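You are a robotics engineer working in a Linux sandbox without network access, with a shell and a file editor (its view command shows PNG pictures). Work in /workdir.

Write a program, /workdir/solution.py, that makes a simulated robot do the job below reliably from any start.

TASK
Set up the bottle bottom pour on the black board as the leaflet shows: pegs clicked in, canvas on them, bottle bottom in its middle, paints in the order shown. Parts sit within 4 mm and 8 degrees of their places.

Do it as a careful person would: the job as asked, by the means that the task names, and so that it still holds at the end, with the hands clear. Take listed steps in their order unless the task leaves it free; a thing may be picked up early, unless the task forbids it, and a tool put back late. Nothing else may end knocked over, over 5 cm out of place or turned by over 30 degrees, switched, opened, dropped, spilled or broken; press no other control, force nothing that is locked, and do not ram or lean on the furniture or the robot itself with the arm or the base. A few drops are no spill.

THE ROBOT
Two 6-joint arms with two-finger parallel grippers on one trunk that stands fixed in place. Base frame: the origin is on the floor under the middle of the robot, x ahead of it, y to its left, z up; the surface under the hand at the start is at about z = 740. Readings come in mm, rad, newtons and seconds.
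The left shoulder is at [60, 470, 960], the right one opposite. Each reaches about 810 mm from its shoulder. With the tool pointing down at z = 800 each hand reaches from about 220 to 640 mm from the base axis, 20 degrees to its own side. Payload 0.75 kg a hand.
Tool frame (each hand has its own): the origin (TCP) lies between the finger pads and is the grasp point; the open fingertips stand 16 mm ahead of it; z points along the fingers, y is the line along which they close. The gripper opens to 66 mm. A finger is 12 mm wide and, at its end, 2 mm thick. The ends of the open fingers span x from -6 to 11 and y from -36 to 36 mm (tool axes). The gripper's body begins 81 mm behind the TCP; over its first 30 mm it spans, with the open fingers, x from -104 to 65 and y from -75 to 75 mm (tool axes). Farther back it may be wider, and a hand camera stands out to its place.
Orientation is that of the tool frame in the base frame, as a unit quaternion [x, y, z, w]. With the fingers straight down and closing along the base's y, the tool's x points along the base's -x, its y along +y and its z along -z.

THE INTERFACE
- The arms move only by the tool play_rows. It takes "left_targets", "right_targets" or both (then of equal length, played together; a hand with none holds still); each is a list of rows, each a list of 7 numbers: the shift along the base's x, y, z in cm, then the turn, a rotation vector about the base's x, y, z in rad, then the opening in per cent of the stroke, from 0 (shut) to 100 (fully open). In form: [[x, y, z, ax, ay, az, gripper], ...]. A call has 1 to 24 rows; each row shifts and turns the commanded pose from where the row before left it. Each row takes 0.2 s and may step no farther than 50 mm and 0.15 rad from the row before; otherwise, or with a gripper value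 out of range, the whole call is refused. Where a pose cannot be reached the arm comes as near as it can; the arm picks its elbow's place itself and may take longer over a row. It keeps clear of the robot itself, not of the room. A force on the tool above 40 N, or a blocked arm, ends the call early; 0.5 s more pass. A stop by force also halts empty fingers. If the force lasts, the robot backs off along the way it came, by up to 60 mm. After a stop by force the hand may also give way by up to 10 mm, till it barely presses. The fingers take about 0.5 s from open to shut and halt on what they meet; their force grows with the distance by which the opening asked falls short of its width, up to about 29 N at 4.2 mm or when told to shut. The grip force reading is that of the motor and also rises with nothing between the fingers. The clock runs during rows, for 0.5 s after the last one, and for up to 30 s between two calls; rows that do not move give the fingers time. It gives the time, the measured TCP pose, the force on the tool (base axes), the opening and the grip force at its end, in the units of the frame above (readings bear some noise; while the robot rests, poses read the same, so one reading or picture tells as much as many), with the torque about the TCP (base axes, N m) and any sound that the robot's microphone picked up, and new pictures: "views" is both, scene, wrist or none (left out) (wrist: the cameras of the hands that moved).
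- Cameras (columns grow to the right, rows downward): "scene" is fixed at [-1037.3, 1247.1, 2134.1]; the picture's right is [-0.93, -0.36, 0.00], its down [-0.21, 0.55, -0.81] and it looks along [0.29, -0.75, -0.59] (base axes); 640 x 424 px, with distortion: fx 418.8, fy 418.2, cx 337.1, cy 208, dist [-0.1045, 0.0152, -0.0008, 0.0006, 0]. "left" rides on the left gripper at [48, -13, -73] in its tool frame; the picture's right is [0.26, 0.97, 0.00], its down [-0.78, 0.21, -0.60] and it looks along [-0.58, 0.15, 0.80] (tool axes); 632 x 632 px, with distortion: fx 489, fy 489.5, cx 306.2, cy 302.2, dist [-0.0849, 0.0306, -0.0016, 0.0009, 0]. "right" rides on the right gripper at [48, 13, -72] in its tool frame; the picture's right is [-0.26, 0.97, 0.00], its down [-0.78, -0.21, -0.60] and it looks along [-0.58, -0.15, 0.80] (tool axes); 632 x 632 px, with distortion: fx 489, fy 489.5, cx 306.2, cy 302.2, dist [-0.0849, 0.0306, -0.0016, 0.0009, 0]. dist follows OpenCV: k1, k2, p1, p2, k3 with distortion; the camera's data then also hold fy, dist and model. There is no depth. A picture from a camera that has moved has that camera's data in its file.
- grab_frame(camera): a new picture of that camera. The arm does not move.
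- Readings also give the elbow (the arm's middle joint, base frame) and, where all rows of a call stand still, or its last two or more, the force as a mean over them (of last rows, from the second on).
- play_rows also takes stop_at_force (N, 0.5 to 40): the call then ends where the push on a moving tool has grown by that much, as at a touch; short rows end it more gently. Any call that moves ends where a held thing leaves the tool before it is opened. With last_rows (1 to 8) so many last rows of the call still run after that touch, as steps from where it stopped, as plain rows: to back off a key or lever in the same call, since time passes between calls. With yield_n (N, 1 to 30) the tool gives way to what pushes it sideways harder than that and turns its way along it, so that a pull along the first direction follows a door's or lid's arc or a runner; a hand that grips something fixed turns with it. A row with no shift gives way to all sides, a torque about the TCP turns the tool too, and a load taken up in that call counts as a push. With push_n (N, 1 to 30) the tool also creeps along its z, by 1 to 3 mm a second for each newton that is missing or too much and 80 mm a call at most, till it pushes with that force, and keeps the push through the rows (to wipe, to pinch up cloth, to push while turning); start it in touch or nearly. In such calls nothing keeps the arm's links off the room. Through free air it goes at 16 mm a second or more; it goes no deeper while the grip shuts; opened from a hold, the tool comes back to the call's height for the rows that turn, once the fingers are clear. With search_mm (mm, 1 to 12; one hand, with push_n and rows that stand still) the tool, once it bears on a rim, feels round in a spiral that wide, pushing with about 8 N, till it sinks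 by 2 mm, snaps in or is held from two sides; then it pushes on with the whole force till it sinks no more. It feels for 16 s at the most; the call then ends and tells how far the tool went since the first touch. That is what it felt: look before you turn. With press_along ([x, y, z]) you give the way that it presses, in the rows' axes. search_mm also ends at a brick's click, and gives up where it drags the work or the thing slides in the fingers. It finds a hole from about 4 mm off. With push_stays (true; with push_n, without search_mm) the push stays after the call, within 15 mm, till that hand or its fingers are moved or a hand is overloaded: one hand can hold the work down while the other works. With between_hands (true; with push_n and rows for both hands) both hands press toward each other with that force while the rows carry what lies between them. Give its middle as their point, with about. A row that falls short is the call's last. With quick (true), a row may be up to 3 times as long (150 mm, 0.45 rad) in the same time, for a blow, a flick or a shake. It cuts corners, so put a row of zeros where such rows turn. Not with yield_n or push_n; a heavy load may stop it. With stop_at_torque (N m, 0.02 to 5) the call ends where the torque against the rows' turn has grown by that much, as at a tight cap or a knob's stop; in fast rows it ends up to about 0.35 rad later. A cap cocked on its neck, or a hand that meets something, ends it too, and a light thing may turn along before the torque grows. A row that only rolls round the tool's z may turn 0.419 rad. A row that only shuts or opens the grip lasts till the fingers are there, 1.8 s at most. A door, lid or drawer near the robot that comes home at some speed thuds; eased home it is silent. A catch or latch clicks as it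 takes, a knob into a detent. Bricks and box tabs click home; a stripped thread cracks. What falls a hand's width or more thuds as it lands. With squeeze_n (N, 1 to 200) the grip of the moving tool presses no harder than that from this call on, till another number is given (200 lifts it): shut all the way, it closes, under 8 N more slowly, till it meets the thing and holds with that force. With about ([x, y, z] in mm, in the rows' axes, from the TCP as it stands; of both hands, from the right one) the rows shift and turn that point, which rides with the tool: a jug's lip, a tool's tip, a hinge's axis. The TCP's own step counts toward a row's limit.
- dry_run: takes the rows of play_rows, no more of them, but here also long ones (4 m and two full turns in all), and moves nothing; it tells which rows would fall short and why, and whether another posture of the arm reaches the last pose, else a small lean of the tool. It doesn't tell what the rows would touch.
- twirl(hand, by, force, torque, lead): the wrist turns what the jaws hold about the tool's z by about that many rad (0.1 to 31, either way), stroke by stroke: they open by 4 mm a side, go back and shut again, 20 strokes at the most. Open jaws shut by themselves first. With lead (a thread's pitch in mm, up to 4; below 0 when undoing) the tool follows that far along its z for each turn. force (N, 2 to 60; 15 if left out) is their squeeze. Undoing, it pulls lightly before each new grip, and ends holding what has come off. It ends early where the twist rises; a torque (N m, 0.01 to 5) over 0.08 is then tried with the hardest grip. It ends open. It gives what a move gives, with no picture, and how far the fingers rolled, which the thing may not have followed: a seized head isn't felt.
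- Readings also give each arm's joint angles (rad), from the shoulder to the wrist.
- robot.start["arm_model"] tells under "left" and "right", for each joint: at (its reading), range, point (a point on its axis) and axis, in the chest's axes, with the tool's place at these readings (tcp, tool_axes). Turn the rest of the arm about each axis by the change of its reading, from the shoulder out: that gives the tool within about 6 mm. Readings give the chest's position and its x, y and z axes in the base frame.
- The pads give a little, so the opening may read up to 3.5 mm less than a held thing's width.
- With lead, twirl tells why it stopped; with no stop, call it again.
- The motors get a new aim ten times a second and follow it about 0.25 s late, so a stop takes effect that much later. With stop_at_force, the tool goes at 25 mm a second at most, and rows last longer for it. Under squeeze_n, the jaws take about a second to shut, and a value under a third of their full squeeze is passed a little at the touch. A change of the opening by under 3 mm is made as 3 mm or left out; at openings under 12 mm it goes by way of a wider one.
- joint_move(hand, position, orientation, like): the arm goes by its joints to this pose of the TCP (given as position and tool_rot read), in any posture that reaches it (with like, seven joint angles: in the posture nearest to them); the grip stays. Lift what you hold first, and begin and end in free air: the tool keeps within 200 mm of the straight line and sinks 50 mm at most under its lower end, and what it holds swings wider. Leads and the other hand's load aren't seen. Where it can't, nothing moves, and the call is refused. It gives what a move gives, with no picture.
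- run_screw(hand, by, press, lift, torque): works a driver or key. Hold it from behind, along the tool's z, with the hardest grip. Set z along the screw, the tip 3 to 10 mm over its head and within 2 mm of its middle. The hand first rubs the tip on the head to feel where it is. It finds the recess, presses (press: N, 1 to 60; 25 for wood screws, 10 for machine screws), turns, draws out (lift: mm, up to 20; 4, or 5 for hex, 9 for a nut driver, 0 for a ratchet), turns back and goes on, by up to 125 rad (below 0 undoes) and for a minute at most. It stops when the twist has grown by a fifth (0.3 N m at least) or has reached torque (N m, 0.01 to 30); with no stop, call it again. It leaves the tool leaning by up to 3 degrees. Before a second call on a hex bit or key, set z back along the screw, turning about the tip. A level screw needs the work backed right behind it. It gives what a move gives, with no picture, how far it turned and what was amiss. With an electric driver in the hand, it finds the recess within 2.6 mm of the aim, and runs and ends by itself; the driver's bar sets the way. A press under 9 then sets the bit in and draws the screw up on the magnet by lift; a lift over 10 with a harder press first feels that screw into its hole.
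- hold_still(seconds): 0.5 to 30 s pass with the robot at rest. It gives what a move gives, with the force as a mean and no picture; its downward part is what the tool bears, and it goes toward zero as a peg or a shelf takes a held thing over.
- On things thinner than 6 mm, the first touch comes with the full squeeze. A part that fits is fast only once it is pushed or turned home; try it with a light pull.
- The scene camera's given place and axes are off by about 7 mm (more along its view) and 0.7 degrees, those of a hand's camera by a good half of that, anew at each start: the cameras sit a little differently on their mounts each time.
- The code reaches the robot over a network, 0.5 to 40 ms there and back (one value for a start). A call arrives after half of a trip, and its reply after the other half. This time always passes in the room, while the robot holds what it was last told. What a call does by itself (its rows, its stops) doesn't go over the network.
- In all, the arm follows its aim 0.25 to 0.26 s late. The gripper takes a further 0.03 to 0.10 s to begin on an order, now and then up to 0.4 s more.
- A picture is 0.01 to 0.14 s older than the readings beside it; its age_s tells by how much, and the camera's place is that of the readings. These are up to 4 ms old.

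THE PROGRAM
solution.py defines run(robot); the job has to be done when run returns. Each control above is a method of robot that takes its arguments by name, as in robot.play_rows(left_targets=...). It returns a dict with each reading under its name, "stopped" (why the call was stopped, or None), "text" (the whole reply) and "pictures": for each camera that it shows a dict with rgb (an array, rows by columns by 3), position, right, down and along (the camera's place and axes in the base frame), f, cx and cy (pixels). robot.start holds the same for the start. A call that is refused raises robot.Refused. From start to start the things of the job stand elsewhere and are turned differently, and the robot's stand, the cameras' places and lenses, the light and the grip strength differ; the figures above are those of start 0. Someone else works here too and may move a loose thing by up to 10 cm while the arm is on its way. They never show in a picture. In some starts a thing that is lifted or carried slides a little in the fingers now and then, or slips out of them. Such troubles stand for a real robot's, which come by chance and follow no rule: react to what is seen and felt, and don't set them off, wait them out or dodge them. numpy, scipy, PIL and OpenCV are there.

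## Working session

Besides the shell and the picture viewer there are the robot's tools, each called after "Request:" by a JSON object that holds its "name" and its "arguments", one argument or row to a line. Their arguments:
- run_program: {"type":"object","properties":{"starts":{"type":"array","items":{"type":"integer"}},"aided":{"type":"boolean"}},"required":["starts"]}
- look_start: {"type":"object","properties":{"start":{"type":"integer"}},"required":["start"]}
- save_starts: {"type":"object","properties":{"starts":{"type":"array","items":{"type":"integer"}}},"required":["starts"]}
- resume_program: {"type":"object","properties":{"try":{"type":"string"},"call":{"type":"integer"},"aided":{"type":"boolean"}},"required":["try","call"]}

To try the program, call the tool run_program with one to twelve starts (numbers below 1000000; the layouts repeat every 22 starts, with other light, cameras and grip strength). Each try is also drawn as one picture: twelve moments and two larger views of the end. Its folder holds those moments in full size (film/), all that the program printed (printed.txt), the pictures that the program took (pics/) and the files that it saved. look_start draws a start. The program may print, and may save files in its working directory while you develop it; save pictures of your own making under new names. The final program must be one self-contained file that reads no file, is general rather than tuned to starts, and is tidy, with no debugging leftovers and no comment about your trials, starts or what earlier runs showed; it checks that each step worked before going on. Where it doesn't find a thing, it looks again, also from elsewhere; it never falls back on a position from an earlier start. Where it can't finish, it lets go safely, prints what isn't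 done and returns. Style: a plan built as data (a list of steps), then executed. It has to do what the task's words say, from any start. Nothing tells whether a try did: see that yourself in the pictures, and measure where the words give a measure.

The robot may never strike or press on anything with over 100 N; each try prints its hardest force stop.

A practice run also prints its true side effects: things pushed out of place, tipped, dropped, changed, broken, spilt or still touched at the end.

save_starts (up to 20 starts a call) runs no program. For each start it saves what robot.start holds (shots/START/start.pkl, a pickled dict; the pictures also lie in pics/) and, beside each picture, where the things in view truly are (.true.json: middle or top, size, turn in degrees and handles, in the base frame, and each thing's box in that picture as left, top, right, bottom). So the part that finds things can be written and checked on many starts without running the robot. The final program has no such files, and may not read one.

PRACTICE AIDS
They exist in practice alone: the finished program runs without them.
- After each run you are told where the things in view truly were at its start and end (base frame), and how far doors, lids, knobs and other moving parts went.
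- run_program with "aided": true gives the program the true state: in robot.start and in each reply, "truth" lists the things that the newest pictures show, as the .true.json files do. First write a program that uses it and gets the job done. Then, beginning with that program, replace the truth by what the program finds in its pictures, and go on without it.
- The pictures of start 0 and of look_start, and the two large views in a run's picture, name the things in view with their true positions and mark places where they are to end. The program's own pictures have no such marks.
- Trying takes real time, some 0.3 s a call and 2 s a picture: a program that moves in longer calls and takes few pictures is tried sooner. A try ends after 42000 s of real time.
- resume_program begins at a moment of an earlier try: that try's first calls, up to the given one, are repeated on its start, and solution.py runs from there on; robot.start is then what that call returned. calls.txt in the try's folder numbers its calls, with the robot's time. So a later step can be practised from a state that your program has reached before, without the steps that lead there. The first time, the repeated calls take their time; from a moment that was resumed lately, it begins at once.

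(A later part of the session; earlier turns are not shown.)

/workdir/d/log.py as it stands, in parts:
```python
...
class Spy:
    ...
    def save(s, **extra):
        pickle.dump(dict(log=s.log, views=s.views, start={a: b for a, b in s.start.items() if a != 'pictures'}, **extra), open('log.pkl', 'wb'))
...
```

```bash
cd /workdir && python3 - <<'E'
from PIL import Image, ImageDraw
import glob,os
for name,ss in (('a',(130,131,132,134,135)),('b',(136,137,138,147,148))):
    W=Image.new('RGB',(4*400,len(ss)*400))
    for r,s in enumerate(ss):
        f=sorted(glob.glob(f'runs/048_start{s}/pics/*.png'),key=lambda p:int(os.path.basename(p).split('_')[0]))[-4:]
        for c,p in enumerate(f):
            im=Image.open(p).convert('RGB').resize((400,400),Image.LANCZOS)
            ImageDraw.Draw(im).text((4,4),f'{s} {os.path.basename(p)}',fill=(255,0,0))
            W.paste(im,(c*400,r*400))
    W.save(f'/tmp/end_{name}.png')
E
```

```text
(no output)
```

View /tmp/end_a.png

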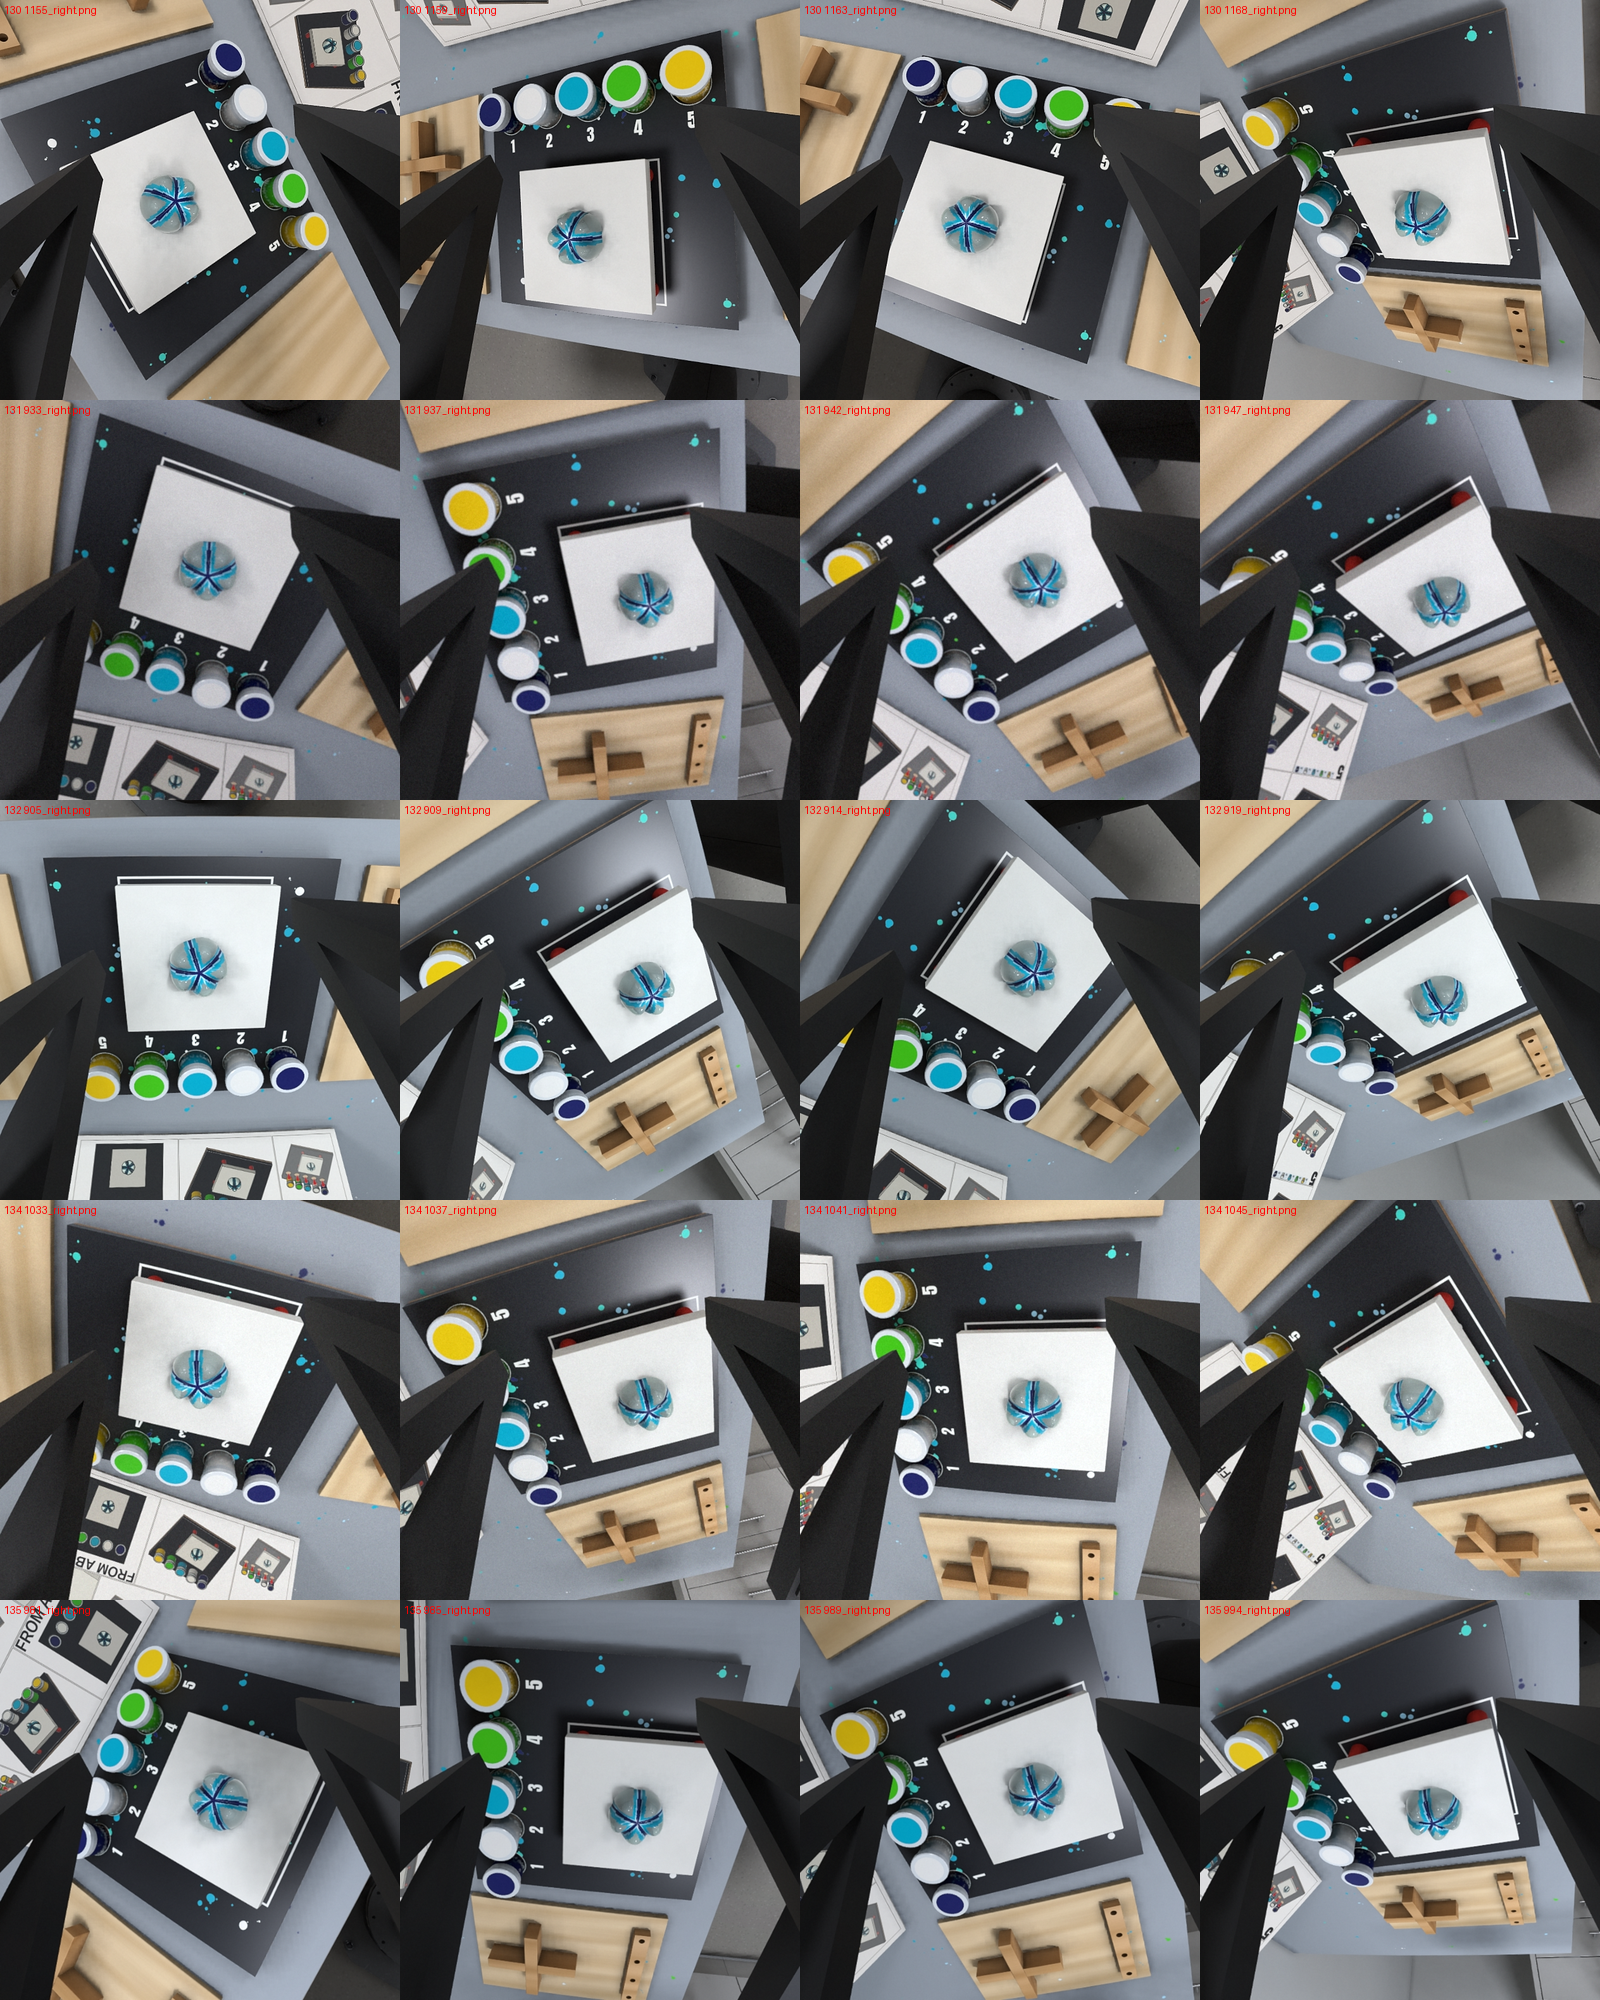

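View /tmp/end_b.png

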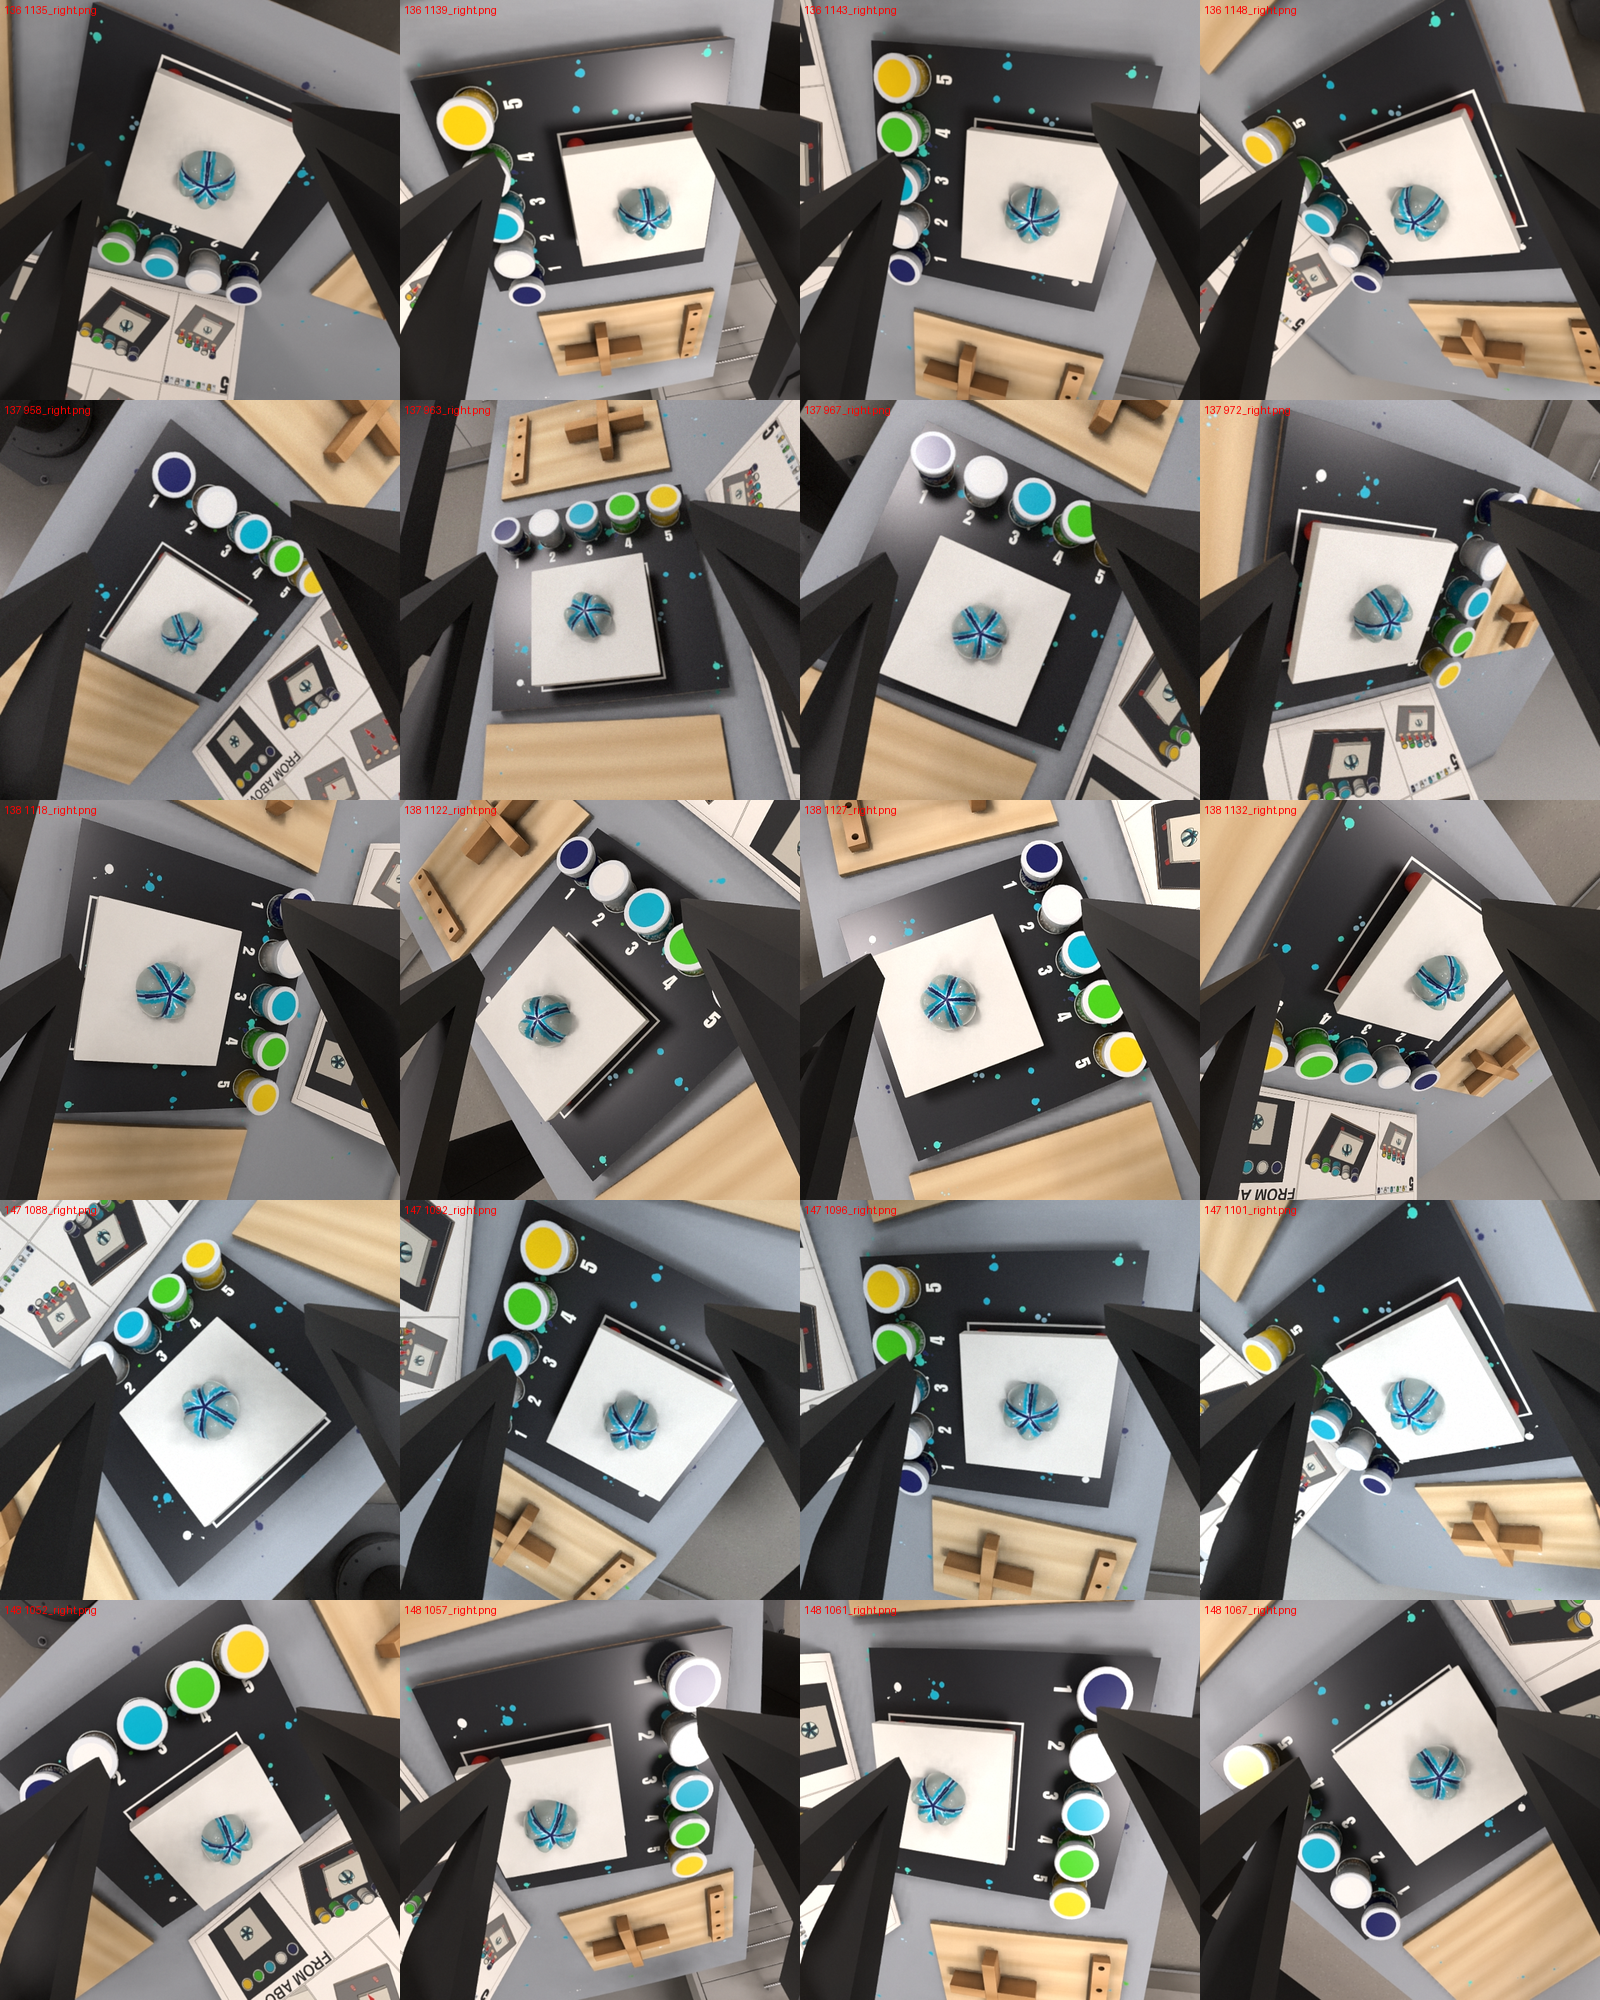

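Request:
{"name": "run_program", "arguments": {
  "starts": [139,140,141,142,143,144,145,146,149,150],
  "aided": false
}}

```text
start 139: the program ran to its end; ended at 1273 s after 1056 calls; force stops 0; side effects: none; picture: runs/049_start139/film.png
truly, at the start (base frame, mm): black pouring board middle [474.0, 14.0, 750.0], turned -88.0 degrees; small blank canvas middle [556.0, 309.0, 787.0], turned -89.0 degrees; small bottle bottom middle [382.0, -285.0, 762.0], turned -3.0 degrees; navy paint pot middle [426.0, -460.0, 760.0], turned -168.0 degrees; white paint pot middle [492.0, -335.0, 775.0], turned -60.0 degrees; turquoise paint pot middle [596.0, -456.0, 760.0], turned -29.0 degrees; green paint pot middle [557.0, -264.0, 775.0], turned -4.0 degrees; yellow paint pot middle [691.0, -273.0, 760.0], turned -95.0 degrees; red peg middle [544.0, 427.0, 755.0], turned 124.0 degrees; red peg middle [442.0, 406.0, 758.0], turned -108.0 degrees; red peg middle [369.0, 243.0, 758.0], turned -14.0 degrees; red peg middle [447.0, 229.0, 758.0], turned 10.0 degrees; canvas board middle [506.0, 308.0, 759.0], turned -89.0 degrees; paint pot board middle [493.0, -299.0, 744.0], turned -89.0 degrees
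truly, at the end (base frame, mm): black pouring board middle [474.0, 14.0, 750.0], turned -88.0 degrees; small blank canvas middle [422.0, 12.0, 794.0], turned -88.0 degrees; small bottle bottom middle [423.0, 12.0, 815.0], turned -161.0 degrees; navy paint pot middle [570.0, 133.0, 775.0], turned 116.0 degrees; white paint pot middle [572.0, 75.0, 775.0], turned -56.0 degrees; turquoise paint pot middle [575.0, 18.0, 775.0], turned 79.0 degrees; green paint pot middle [577.0, -41.0, 775.0], turned -69.0 degrees; yellow paint pot middle [578.0, -99.0, 775.0], turned -62.0 degrees; paint pot board middle [493.0, -299.0, 744.0], turned -89.0 degrees; canvas board middle [507.0, 308.0, 759.0], turned -89.0 degrees
The pour is set up.

start 140: the program ran to its end; ended at 1351 s after 1118 calls; force stops 1, the hardest at 45 N; side effects: none; picture: runs/049_start140/film.png
truly, at the start (base frame, mm): black pouring board middle [498.0, 50.0, 750.0], turned -90.0 degrees; small blank canvas middle [539.0, 379.0, 787.0], turned -86.0 degrees; small bottle bottom middle [336.0, -211.0, 759.0], turned -93.0 degrees; navy paint pot middle [651.0, -402.0, 760.0], turned -20.0 degrees; white paint pot middle [499.0, -164.0, 775.0], turned -37.0 degrees; turquoise paint pot middle [579.0, -339.0, 775.0], turned -87.0 degrees; green paint pot middle [606.0, -198.0, 775.0], turned 138.0 degrees; yellow paint pot middle [499.0, -259.0, 775.0], turned -169.0 degrees; red peg middle [411.0, 365.0, 758.0], turned 68.0 degrees; red peg middle [418.0, 318.0, 758.0], turned 28.0 degrees; red peg middle [353.0, 239.0, 757.0], turned -97.0 degrees; red peg middle [579.0, 258.0, 750.0], turned -78.0 degrees; paint pot board middle [500.0, -257.0, 744.0], turned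 -86.0 degrees; canvas board middle [489.0, 376.0, 759.0], turned -86.0 degrees; pouring leaflet middle [797.0, -42.0, 873.0], turned -98.0 degrees
truly, at the end (base frame, mm): black pouring board middle [498.0, 50.0, 750.0], turned -90.0 degrees; small blank canvas middle [446.0, 50.0, 794.0], turned -90.0 degrees; small bottle bottom middle [448.0, 49.0, 815.0], turned 125.0 degrees; navy paint pot middle [597.0, 167.0, 775.0], turned 107.0 degrees; white paint pot middle [598.0, 107.0, 775.0], turned -27.0 degrees; turquoise paint pot middle [598.0, 50.0, 775.0], turned -105.0 degrees; green paint pot middle [598.0, -8.0, 775.0], turned 105.0 degrees; yellow paint pot middle [597.0, -65.0, 775.0], turned 96.0 degrees; canvas board middle [489.0, 376.0, 759.0], turned -86.0 degrees; paint pot board middle [500.0, -257.0, 744.0], turned -86.0 degrees
The pour is set up.

start 141: the program ran to its end; ended at 1390 s after 1114 calls; force stops 0; side effects: none; picture: runs/049_start141/film.png
truly, at the start (base frame, mm): black pouring board middle [450.0, -2.0, 750.0], turned -89.0 degrees; small blank canvas middle [554.0, 347.0, 787.0], turned -88.0 degrees; small bottle bottom middle [281.0, -208.0, 758.0], turned -61.0 degrees; navy paint pot middle [652.0, -354.0, 760.0], turned -97.0 degrees; white paint pot middle [459.0, -465.0, 760.0], turned -2.0 degrees; turquoise paint pot middle [327.0, -328.0, 775.0], turned 76.0 degrees; green paint pot middle [367.0, -215.0, 775.0], turned 35.0 degrees; yellow paint pot middle [503.0, -327.0, 775.0], turned 112.0 degrees; red peg middle [577.0, 191.0, 749.0], turned 58.0 degrees; red peg middle [338.0, 262.0, 757.0], turned -142.0 degrees; red peg middle [365.0, 375.0, 758.0], turned -23.0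 degrees; paint pot board middle [448.0, -300.0, 744.0], turned -90.0 degrees
truly, at the end (base frame, mm): black pouring board middle [450.0, -2.0, 750.0], turned -89.0 degrees; small blank canvas middle [398.0, -3.0, 794.0], turned -89.0 degrees; small bottle bottom middle [400.0, -3.0, 815.0], turned -162.0 degrees; navy paint pot middle [547.0, 116.0, 775.0], turned 92.0 degrees; white paint pot middle [549.0, 58.0, 775.0], turned 162.0 degrees; turquoise paint pot middle [549.0, 1.0, 775.0], turned -125.0 degrees; green paint pot middle [550.0, -57.0, 775.0], turned -173.0 degrees; yellow paint pot middle [552.0, -116.0, 775.0], turned -65.0 degrees; paint pot board middle [448.0, -300.0, 744.0], turned -90.0 degrees; canvas board middle [504.0, 345.0, 759.0], turned -88.0 degrees
Trying again: the peg 4 has slid in the fingers.
Trying again: the peg 4 is not where it was thought to be.
The pour is set up.

start 142: the program ran to its end; ended at 1166 s after 967 calls; force stops 0; side effects: none; picture: runs/049_start142/film.png
truly, at the start (base frame, mm): black pouring board middle [446.0, -7.0, 750.0], turned -94.0 degrees; small blank canvas middle [492.0, 309.0, 787.0], turned -93.0 degrees; small bottle bottom middle [380.0, -228.0, 762.0], turned 147.0 degrees; navy paint pot middle [456.0, -395.0, 775.0], turned 0.0 degrees; white paint pot middle [477.0, -224.0, 775.0], turned 170.0 degrees; turquoise paint pot middle [539.0, -454.0, 760.0], turned 24.0 degrees; green paint pot middle [581.0, -249.0, 775.0], turned -64.0 degrees; yellow paint pot middle [373.0, -341.0, 775.0], turned -100.0 degrees; red peg middle [296.0, 303.0, 758.0], turned -28.0 degrees; red peg middle [261.0, 378.0, 749.0], turned 176.0 degrees; red peg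 middle [363.0, 208.0, 758.0], turned -40.0 degrees; red peg middle [506.0, 411.0, 758.0], turned -90.0 degrees; paint pot board middle [448.0, -298.0, 744.0], turned -88.0 degrees; canvas board middle [442.0, 312.0, 759.0], turned -93.0 degrees
truly, at the end (base frame, mm): black pouring board middle [446.0, -6.0, 750.0], turned -94.0 degrees; small blank canvas middle [394.0, -3.0, 794.0], turned -94.0 degrees; small bottle bottom middle [394.0, -2.0, 815.0], turned -22.0 degrees; navy paint pot middle [554.0, 102.0, 775.0], turned -87.0 degrees; white paint pot middle [551.0, 45.0, 775.0], turned 37.0 degrees; turquoise paint pot middle [545.0, -14.0, 775.0], turned -113.0 degrees; green paint pot middle [543.0, -71.0, 775.0], turned -39.0 degrees; yellow paint pot middle [538.0, -130.0, 775.0], turned 152.0 degrees; canvas board middle [442.0, 312.0, 759.0], turned -93.0 degrees; paint pot board middle [448.0, -298.0, 744.0], turned -88.0 degrees
Trying again: the peg 3 is not where it was thought to be.
Trying again: the peg 3 is not where it was thought to be.
Trying again: the peg 4 is not where it was thought to be.
Trying again: the white paint is not where it was thought to be.
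The pour is set up.

start 143: the program ran to its end; ended at 1190 s after 994 calls; force stops 0; side effects: none; picture: runs/049_start143/film.png
truly, at the start (base frame, mm): black pouring board middle [421.0, 64.0, 750.0], turned -91.0 degrees; small blank canvas middle [498.0, 355.0, 787.0], turned -87.0 degrees; small bottle bottom middle [318.0, -167.0, 762.0], turned 127.0 degrees; navy paint pot middle [434.0, -396.0, 761.0], turned -70.0 degrees; white paint pot middle [571.0, -288.0, 775.0], turned 163.0 degrees; turquoise paint pot middle [319.0, -308.0, 775.0], turned -61.0 degrees; green paint pot middle [491.0, -301.0, 775.0], turned 25.0 degrees; yellow paint pot middle [466.0, -216.0, 775.0], turned 151.0 degrees; red peg middle [360.0, 444.0, 758.0], turned -86.0 degrees; red peg middle [281.0, 345.0, 749.0], turned 176.0 degrees; red peg middle [374.0, 295.0, 758.0], turned -2.0 degrees; red peg middle [307.0, 491.0, 749.0], turned 125.0 degrees; paint pot board middle [459.0, -230.0, 744.0], turned -85.0 degrees; canvas board middle [448.0, 353.0, 759.0], turned -87.0 degrees
truly, at the end (base frame, mm): black pouring board middle [421.0, 64.0, 750.0], turned -91.0 degrees; small blank canvas middle [368.0, 66.0, 794.0], turned -91.0 degrees; small bottle bottom middle [368.0, 66.0, 815.0], turned -19.0 degrees; navy paint pot middle [523.0, 177.0, 775.0], turned 122.0 degrees; white paint pot middle [523.0, 120.0, 775.0], turned 158.0 degrees; turquoise paint pot middle [521.0, 62.0, 775.0], turned 80.0 degrees; green paint pot middle [520.0, 3.0, 775.0], turned -161.0 degrees; yellow paint pot middle [517.0, -54.0, 775.0], turned -35.0 degrees; canvas board middle [448.0, 353.0, 759.0], turned -87.0 degrees; paint pot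 board middle [459.0, -230.0, 744.0], turned -85.0 degrees
Trying again: the peg 4 has slid in the fingers.
The pour is set up.

start 144: the program ran to its end; ended at 1080 s after 914 calls; force stops 0; side effects: none; picture: runs/049_start144/film.png
truly, at the start (base frame, mm): black pouring board middle [448.0, 0.0, 750.0], turned -90.0 degrees; small blank canvas middle [498.0, 300.0, 787.0], turned -90.0 degrees; small bottle bottom middle [305.0, -274.0, 762.0], turned -6.0 degrees; navy paint pot middle [533.0, -298.0, 775.0], turned 84.0 degrees; white paint pot middle [431.0, -198.0, 775.0], turned 85.0 degrees; turquoise paint pot middle [303.0, -386.0, 775.0], turned -118.0 degrees; green paint pot middle [509.0, -220.0, 775.0], turned 116.0 degrees; yellow paint pot middle [645.0, -198.0, 760.0], turned -62.0 degrees; red peg middle [266.0, 428.0, 750.0], turned 150.0 degrees; red peg middle [279.0, 348.0, 750.0], turned -155.0 degrees; red peg middle [310.0, 162.0, 749.0], turned 81.0 degrees; red peg middle [356.0, 450.0, 749.0], turned 111.0 degrees; paint pot board middle [448.0, -300.0, 744.0], turned -90.0 degrees; canvas board middle [448.0, 300.0, 759.0], turned -90.0 degrees
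truly, at the end (base frame, mm): black pouring board middle [448.0, 0.0, 750.0], turned -90.0 degrees; small blank canvas middle [397.0, 0.0, 794.0], turned -90.0 degrees; small bottle bottom middle [398.0, 1.0, 815.0], turned -163.0 degrees; navy paint pot middle [548.0, 117.0, 775.0], turned 180.0 degrees; white paint pot middle [548.0, 59.0, 775.0], turned 11.0 degrees; turquoise paint pot middle [548.0, 1.0, 775.0], turned 144.0 degrees; green paint pot middle [549.0, -57.0, 775.0], turned -121.0 degrees; yellow paint pot middle [547.0, -117.0, 775.0], turned 71.0 degrees; red peg middle [458.0, 62.0, 768.0], turned -50.0 degrees; paint pot board middle [448.0, -300.0, 744.0], turned -90.0 degrees; canvas board middle [448.0, 300.0, 759.0], turned -90.0 degrees
The pour is set up.

start 145: the program ran to its end; ended at 1064 s after 888 calls; force stops 0; side effects: none; picture: runs/049_start145/film.png
truly, at the start (base frame, mm): black pouring board middle [448.0, -50.0, 750.0], turned -90.0 degrees; small blank canvas middle [492.0, 283.0, 787.0], turned -93.0 degrees; small bottle bottom middle [306.0, -326.0, 762.0], turned -76.0 degrees; navy paint pot middle [381.0, -277.0, 775.0], turned 93.0 degrees; white paint pot middle [585.0, -429.0, 775.0], turned -161.0 degrees; turquoise paint pot middle [336.0, -511.0, 760.0], turned -158.0 degrees; green paint pot middle [596.0, -245.0, 775.0], turned 92.0 degrees; yellow paint pot middle [535.0, -319.0, 775.0], turned -165.0 degrees; red peg middle [300.0, 145.0, 750.0], turned -156.0 degrees; red peg middle [296.0, 237.0, 759.0], turned 142.0 degrees; red peg middle [455.0, 180.0, 758.0], turned 49.0 degrees; red peg middle [383.0, 136.0, 749.0], turned -54.0 degrees; paint pot board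 middle [448.0, -350.0, 744.0], turned -90.0 degrees; canvas board middle [442.0, 286.0, 759.0], turned -93.0 degrees; pouring leaflet middle [763.0, -143.0, 873.0], turned -94.0 degrees
truly, at the end (base frame, mm): black pouring board middle [448.0, -50.0, 750.0], turned -90.0 degrees; small blank canvas middle [395.0, -50.0, 794.0], turned -90.0 degrees; small bottle bottom middle [395.0, -50.0, 815.0], turned -18.0 degrees; navy paint pot middle [547.0, 66.0, 775.0], turned -94.0 degrees; yellow paint pot middle [547.0, -166.0, 775.0], turned -113.0 degrees; paint pot board middle [448.0, -350.0, 744.0], turned -90.0 degrees; canvas board middle [442.0, 286.0, 759.0], turned -93.0 degrees
Trying again: the peg 4 is not where it was thought to be.
The pour is set up.

start 146: the program ran to its end; ended at 1216 s after 996 calls; force stops 0; side effects: none; picture: runs/049_start146/film.png
truly, at the start (base frame, mm): black pouring board middle [460.0, 33.0, 750.0], turned -91.0 degrees; small blank canvas middle [488.0, 357.0, 787.0], turned -91.0 degrees; small bottle bottom middle [429.0, -290.0, 762.0], turned 105.0 degrees; navy paint pot middle [582.0, -281.0, 775.0], turned 23.0 degrees; white paint pot middle [448.0, -414.0, 760.0], turned -25.0 degrees; turquoise paint pot middle [490.0, -177.0, 775.0], turned -49.0 degrees; green paint pot middle [340.0, -211.0, 775.0], turned 124.0 degrees; yellow paint pot middle [580.0, -398.0, 761.0], turned 24.0 degrees; red peg middle [546.0, 236.0, 751.0], turned -122.0 degrees; red peg middle [378.0, 274.0, 759.0], turned 29.0 degrees; red peg middle [362.0, 483.0, 749.0], turned 67.0 degrees; red peg middle [608.0, 286.0, 749.0], turned -77.0 degrees; canvas board middle [438.0, 358.0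, 759.0], turned -91.0 degrees; paint pot board middle [448.0, -250.0, 744.0], turned -90.0 degrees
truly, at the end (base frame, mm): black pouring board middle [460.0, 33.0, 750.0], turned -91.0 degrees; small blank canvas middle [408.0, 33.0, 794.0], turned -90.0 degrees; navy paint pot middle [561.0, 147.0, 775.0], turned 134.0 degrees; white paint pot middle [562.0, 90.0, 775.0], turned 67.0 degrees; green paint pot middle [559.0, -26.0, 775.0], turned -14.0 degrees; yellow paint pot middle [559.0, -84.0, 775.0], turned 173.0 degrees; canvas board middle [438.0, 358.0, 759.0], turned -91.0 degrees; paint pot board middle [448.0, -250.0, 744.0], turned -90.0 degrees
Trying again: the black board is not where it was thought to be.
The pour is set up.

start 149: the program ran to its end; ended at 1130 s after 955 calls; force stops 0; side effects: none; picture: runs/049_start149/film.png
truly, at the start (base frame, mm): black pouring board middle [462.0, -91.0, 750.0], turned -93.0 degrees; small blank canvas middle [498.0, 200.0, 787.0], turned -90.0 degrees; small bottle bottom middle [380.0, -311.0, 762.0], turned -75.0 degrees; navy paint pot middle [596.0, -518.0, 775.0], turned 145.0 degrees; white paint pot middle [454.0, -363.0, 775.0], turned -89.0 degrees; turquoise paint pot middle [321.0, -489.0, 775.0], turned 127.0 degrees; green paint pot middle [528.0, -382.0, 775.0], turned -133.0 degrees; yellow paint pot middle [468.0, -565.0, 761.0], turned -179.0 degrees; red peg middle [433.0, 318.0, 751.0], turned 140.0 degrees; red peg middle [629.0, 113.0, 749.0], turned 51.0 degrees; red peg middle [391.0, 130.0, 758.0], turned 91.0 degrees; paint pot board middle [455.0, -413.0, 744.0], turned -89.0 degrees; canvas board middle [448.0, 200.0, 759.0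], turned -90.0 degrees; pouring leaflet middle [782.0, -102.0, 873.0], turned -88.0 degrees
truly, at the end (base frame, mm): black pouring board middle [462.0, -91.0, 750.0], turned -93.0 degrees; small blank canvas middle [409.0, -88.0, 794.0], turned -94.0 degrees; small bottle bottom middle [407.0, -87.0, 815.0], turned -22.0 degrees; navy paint pot middle [569.0, 19.0, 775.0], turned 127.0 degrees; white paint pot middle [566.0, -38.0, 775.0], turned 151.0 degrees; turquoise paint pot middle [561.0, -96.0, 775.0], turned 30.0 degrees; green paint pot middle [559.0, -155.0, 775.0], turned -111.0 degrees; yellow paint pot middle [555.0, -213.0, 775.0], turned -38.0 degrees; paint pot board middle [455.0, -413.0, 744.0], turned -89.0 degrees; canvas board middle [448.0, 200.0, 759.0], turned -90.0 degrees
Trying again: the peg 2 is not where it was thought to be.
The pour is set up.

start 150: the program ran to its end; ended at 1174 s after 953 calls; force stops 0; side effects: none; picture: runs/049_start150/film.png
truly, at the start (base frame, mm): black pouring board middle [528.0, -10.0, 750.0], turned -89.0 degrees; small blank canvas middle [601.0, 299.0, 787.0], turned -94.0 degrees; small bottle bottom middle [463.0, -289.0, 762.0], turned -91.0 degrees; navy paint pot middle [631.0, -376.0, 775.0], turned 53.0 degrees; white paint pot middle [566.0, -264.0, 775.0], turned -36.0 degrees; turquoise paint pot middle [414.0, -387.0, 775.0], turned -81.0 degrees; green paint pot middle [687.0, -252.0, 775.0], turned -148.0 degrees; yellow paint pot middle [561.0, -347.0, 775.0], turned -93.0 degrees; red peg middle [637.0, 195.0, 759.0], turned -158.0 degrees; red peg middle [468.0, 328.0, 759.0], turned -41.0 degrees; red peg middle [473.0, 252.0, 759.0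], turned 167.0 degrees; red peg middle [500.0, 430.0, 751.0], turned 34.0 degrees; paint pot board middle [564.0, -297.0, 744.0], turned -93.0 degrees; canvas board middle [551.0, 303.0, 759.0], turned -94.0 degrees
truly, at the end (base frame, mm): black pouring board middle [527.0, -10.0, 750.0], turned -89.0 degrees; small blank canvas middle [476.0, -10.0, 794.0], turned -89.0 degrees; small bottle bottom middle [476.0, -12.0, 815.0], turned 126.0 degrees; navy paint pot middle [626.0, 109.0, 775.0], turned 94.0 degrees; white paint pot middle [627.0, 50.0, 775.0], turned -42.0 degrees; turquoise paint pot middle [628.0, -7.0, 775.0], turned 165.0 degrees; green paint pot middle [629.0, -66.0, 775.0], turned -155.0 degrees; yellow paint pot middle [629.0, -124.0, 775.0], turned -175.0 degrees; canvas board middle [551.0, 303.0, 759.0], turned -94.0 degrees; paint pot board middle [564.0, -297.0, 744.0], turned -93.0 degrees
Trying again: the left arm has no straight way.
The pour is set up.
```

```bash
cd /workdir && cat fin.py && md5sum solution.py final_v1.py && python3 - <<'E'
from PIL import Image, ImageDraw
import glob,os
for name,ss in (('a',(139,140,141,142,143)),('b',(144,145,146,149,150))):
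    W=Image.new('RGB',(4*400,len(ss)*400))
    for r,s in enumerate(ss):
        f=sorted(glob.glob(f'runs/049_start{s}/pics/*.png'),key=lambda p:int(os.path.basename(p).split('_')[0]))[-4:]
        for c,p in enumerate(f):
            im=Image.open(p).convert('RGB').resize((400,400),Image.LANCZOS)
            ImageDraw.Draw(im).text((4,4),f'{s} {os.path.basename(p)}',fill=(255,0,0))
            W.paste(im,(c*400,r*400))
    W.save(f'/tmp/end_{name}.png')
E
```

```text
import numpy as np
def check(R):
    for s,(b,c,d,*p) in R.items():
        a=np.radians(b[2]); M=np.array([[np.cos(a),-np.sin(a)],[np.sin(a),np.cos(a)]]); at=lambda u,v:np.array(b[:2])+M@(u,v); n=np.linalg.norm
        print(s,'canvas %.1f mm %d deg | dome %.1f (from canvas middle %.1f) | pots'%(n(c[:2]-at(0,-52)),(c[2]-b[2]+45)%90-45,n(d-at(0,-52)),n(np.subtract(d,c[:2]))),' '.join('%.1f'%n(q-at(58*(k-2),100)) for k,q in enumerate(p)))
if __name__=='__main__': check({
130:[(548,50,-90),(496,51,-90),(497,51),(649,168),(648,108),(649,50),(648,-7),(649,-66)],
131:[(442,-54,-92),(390,-52,-92),(391,-53),(546,58),(544,0),(542,-59),(539,-116),(536,-175)],
132:[(436,-47,-91),(385,-47,-91),(385,-47),(537,66),(537,9),(537,-49),(536,-107),(534,-165)],
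134:[(462,-64,-88),(410,-66,-88),(410,-65),(558,55),(560,-1),(562,-60),(563,-118),(566,-177)],
135:[(453,-62,-88),(402,-64,-88),(401,-64),(549,58),(552,-1),(553,-59),(554,-118),(557,-175)],
136:[(454,-14,-93),(402,-11,-93),(402,-10),(559,96),(557,39),(553,-21),(550,-78),(548,-134)],
137:[(456,-68,2),(458,-121,-88),(458,-119),(335,27),(396,29),(452,32),(510,35),(567,37)],
138:[(503,40,-85),(452,34,-85),(450,35),(591,164),(598,105),(603,48),(608,-9),(613,-68)],
147:[(509,-52,-94),(457,-48,-94),(460,-49),(617,57),(613,0),(609,-58),(604,-116),(602,-175)],
148:[(456,-99,83),(509,-106,-97),(508,-106),(344,-202),(350,-145),(357,-88),(364,-28),(370,28)]})
90a9ad42a0732cb0db7a9719873a996f  solution.py
90a9ad42a0732cb0db7a9719873a996f  final_v1.py
```

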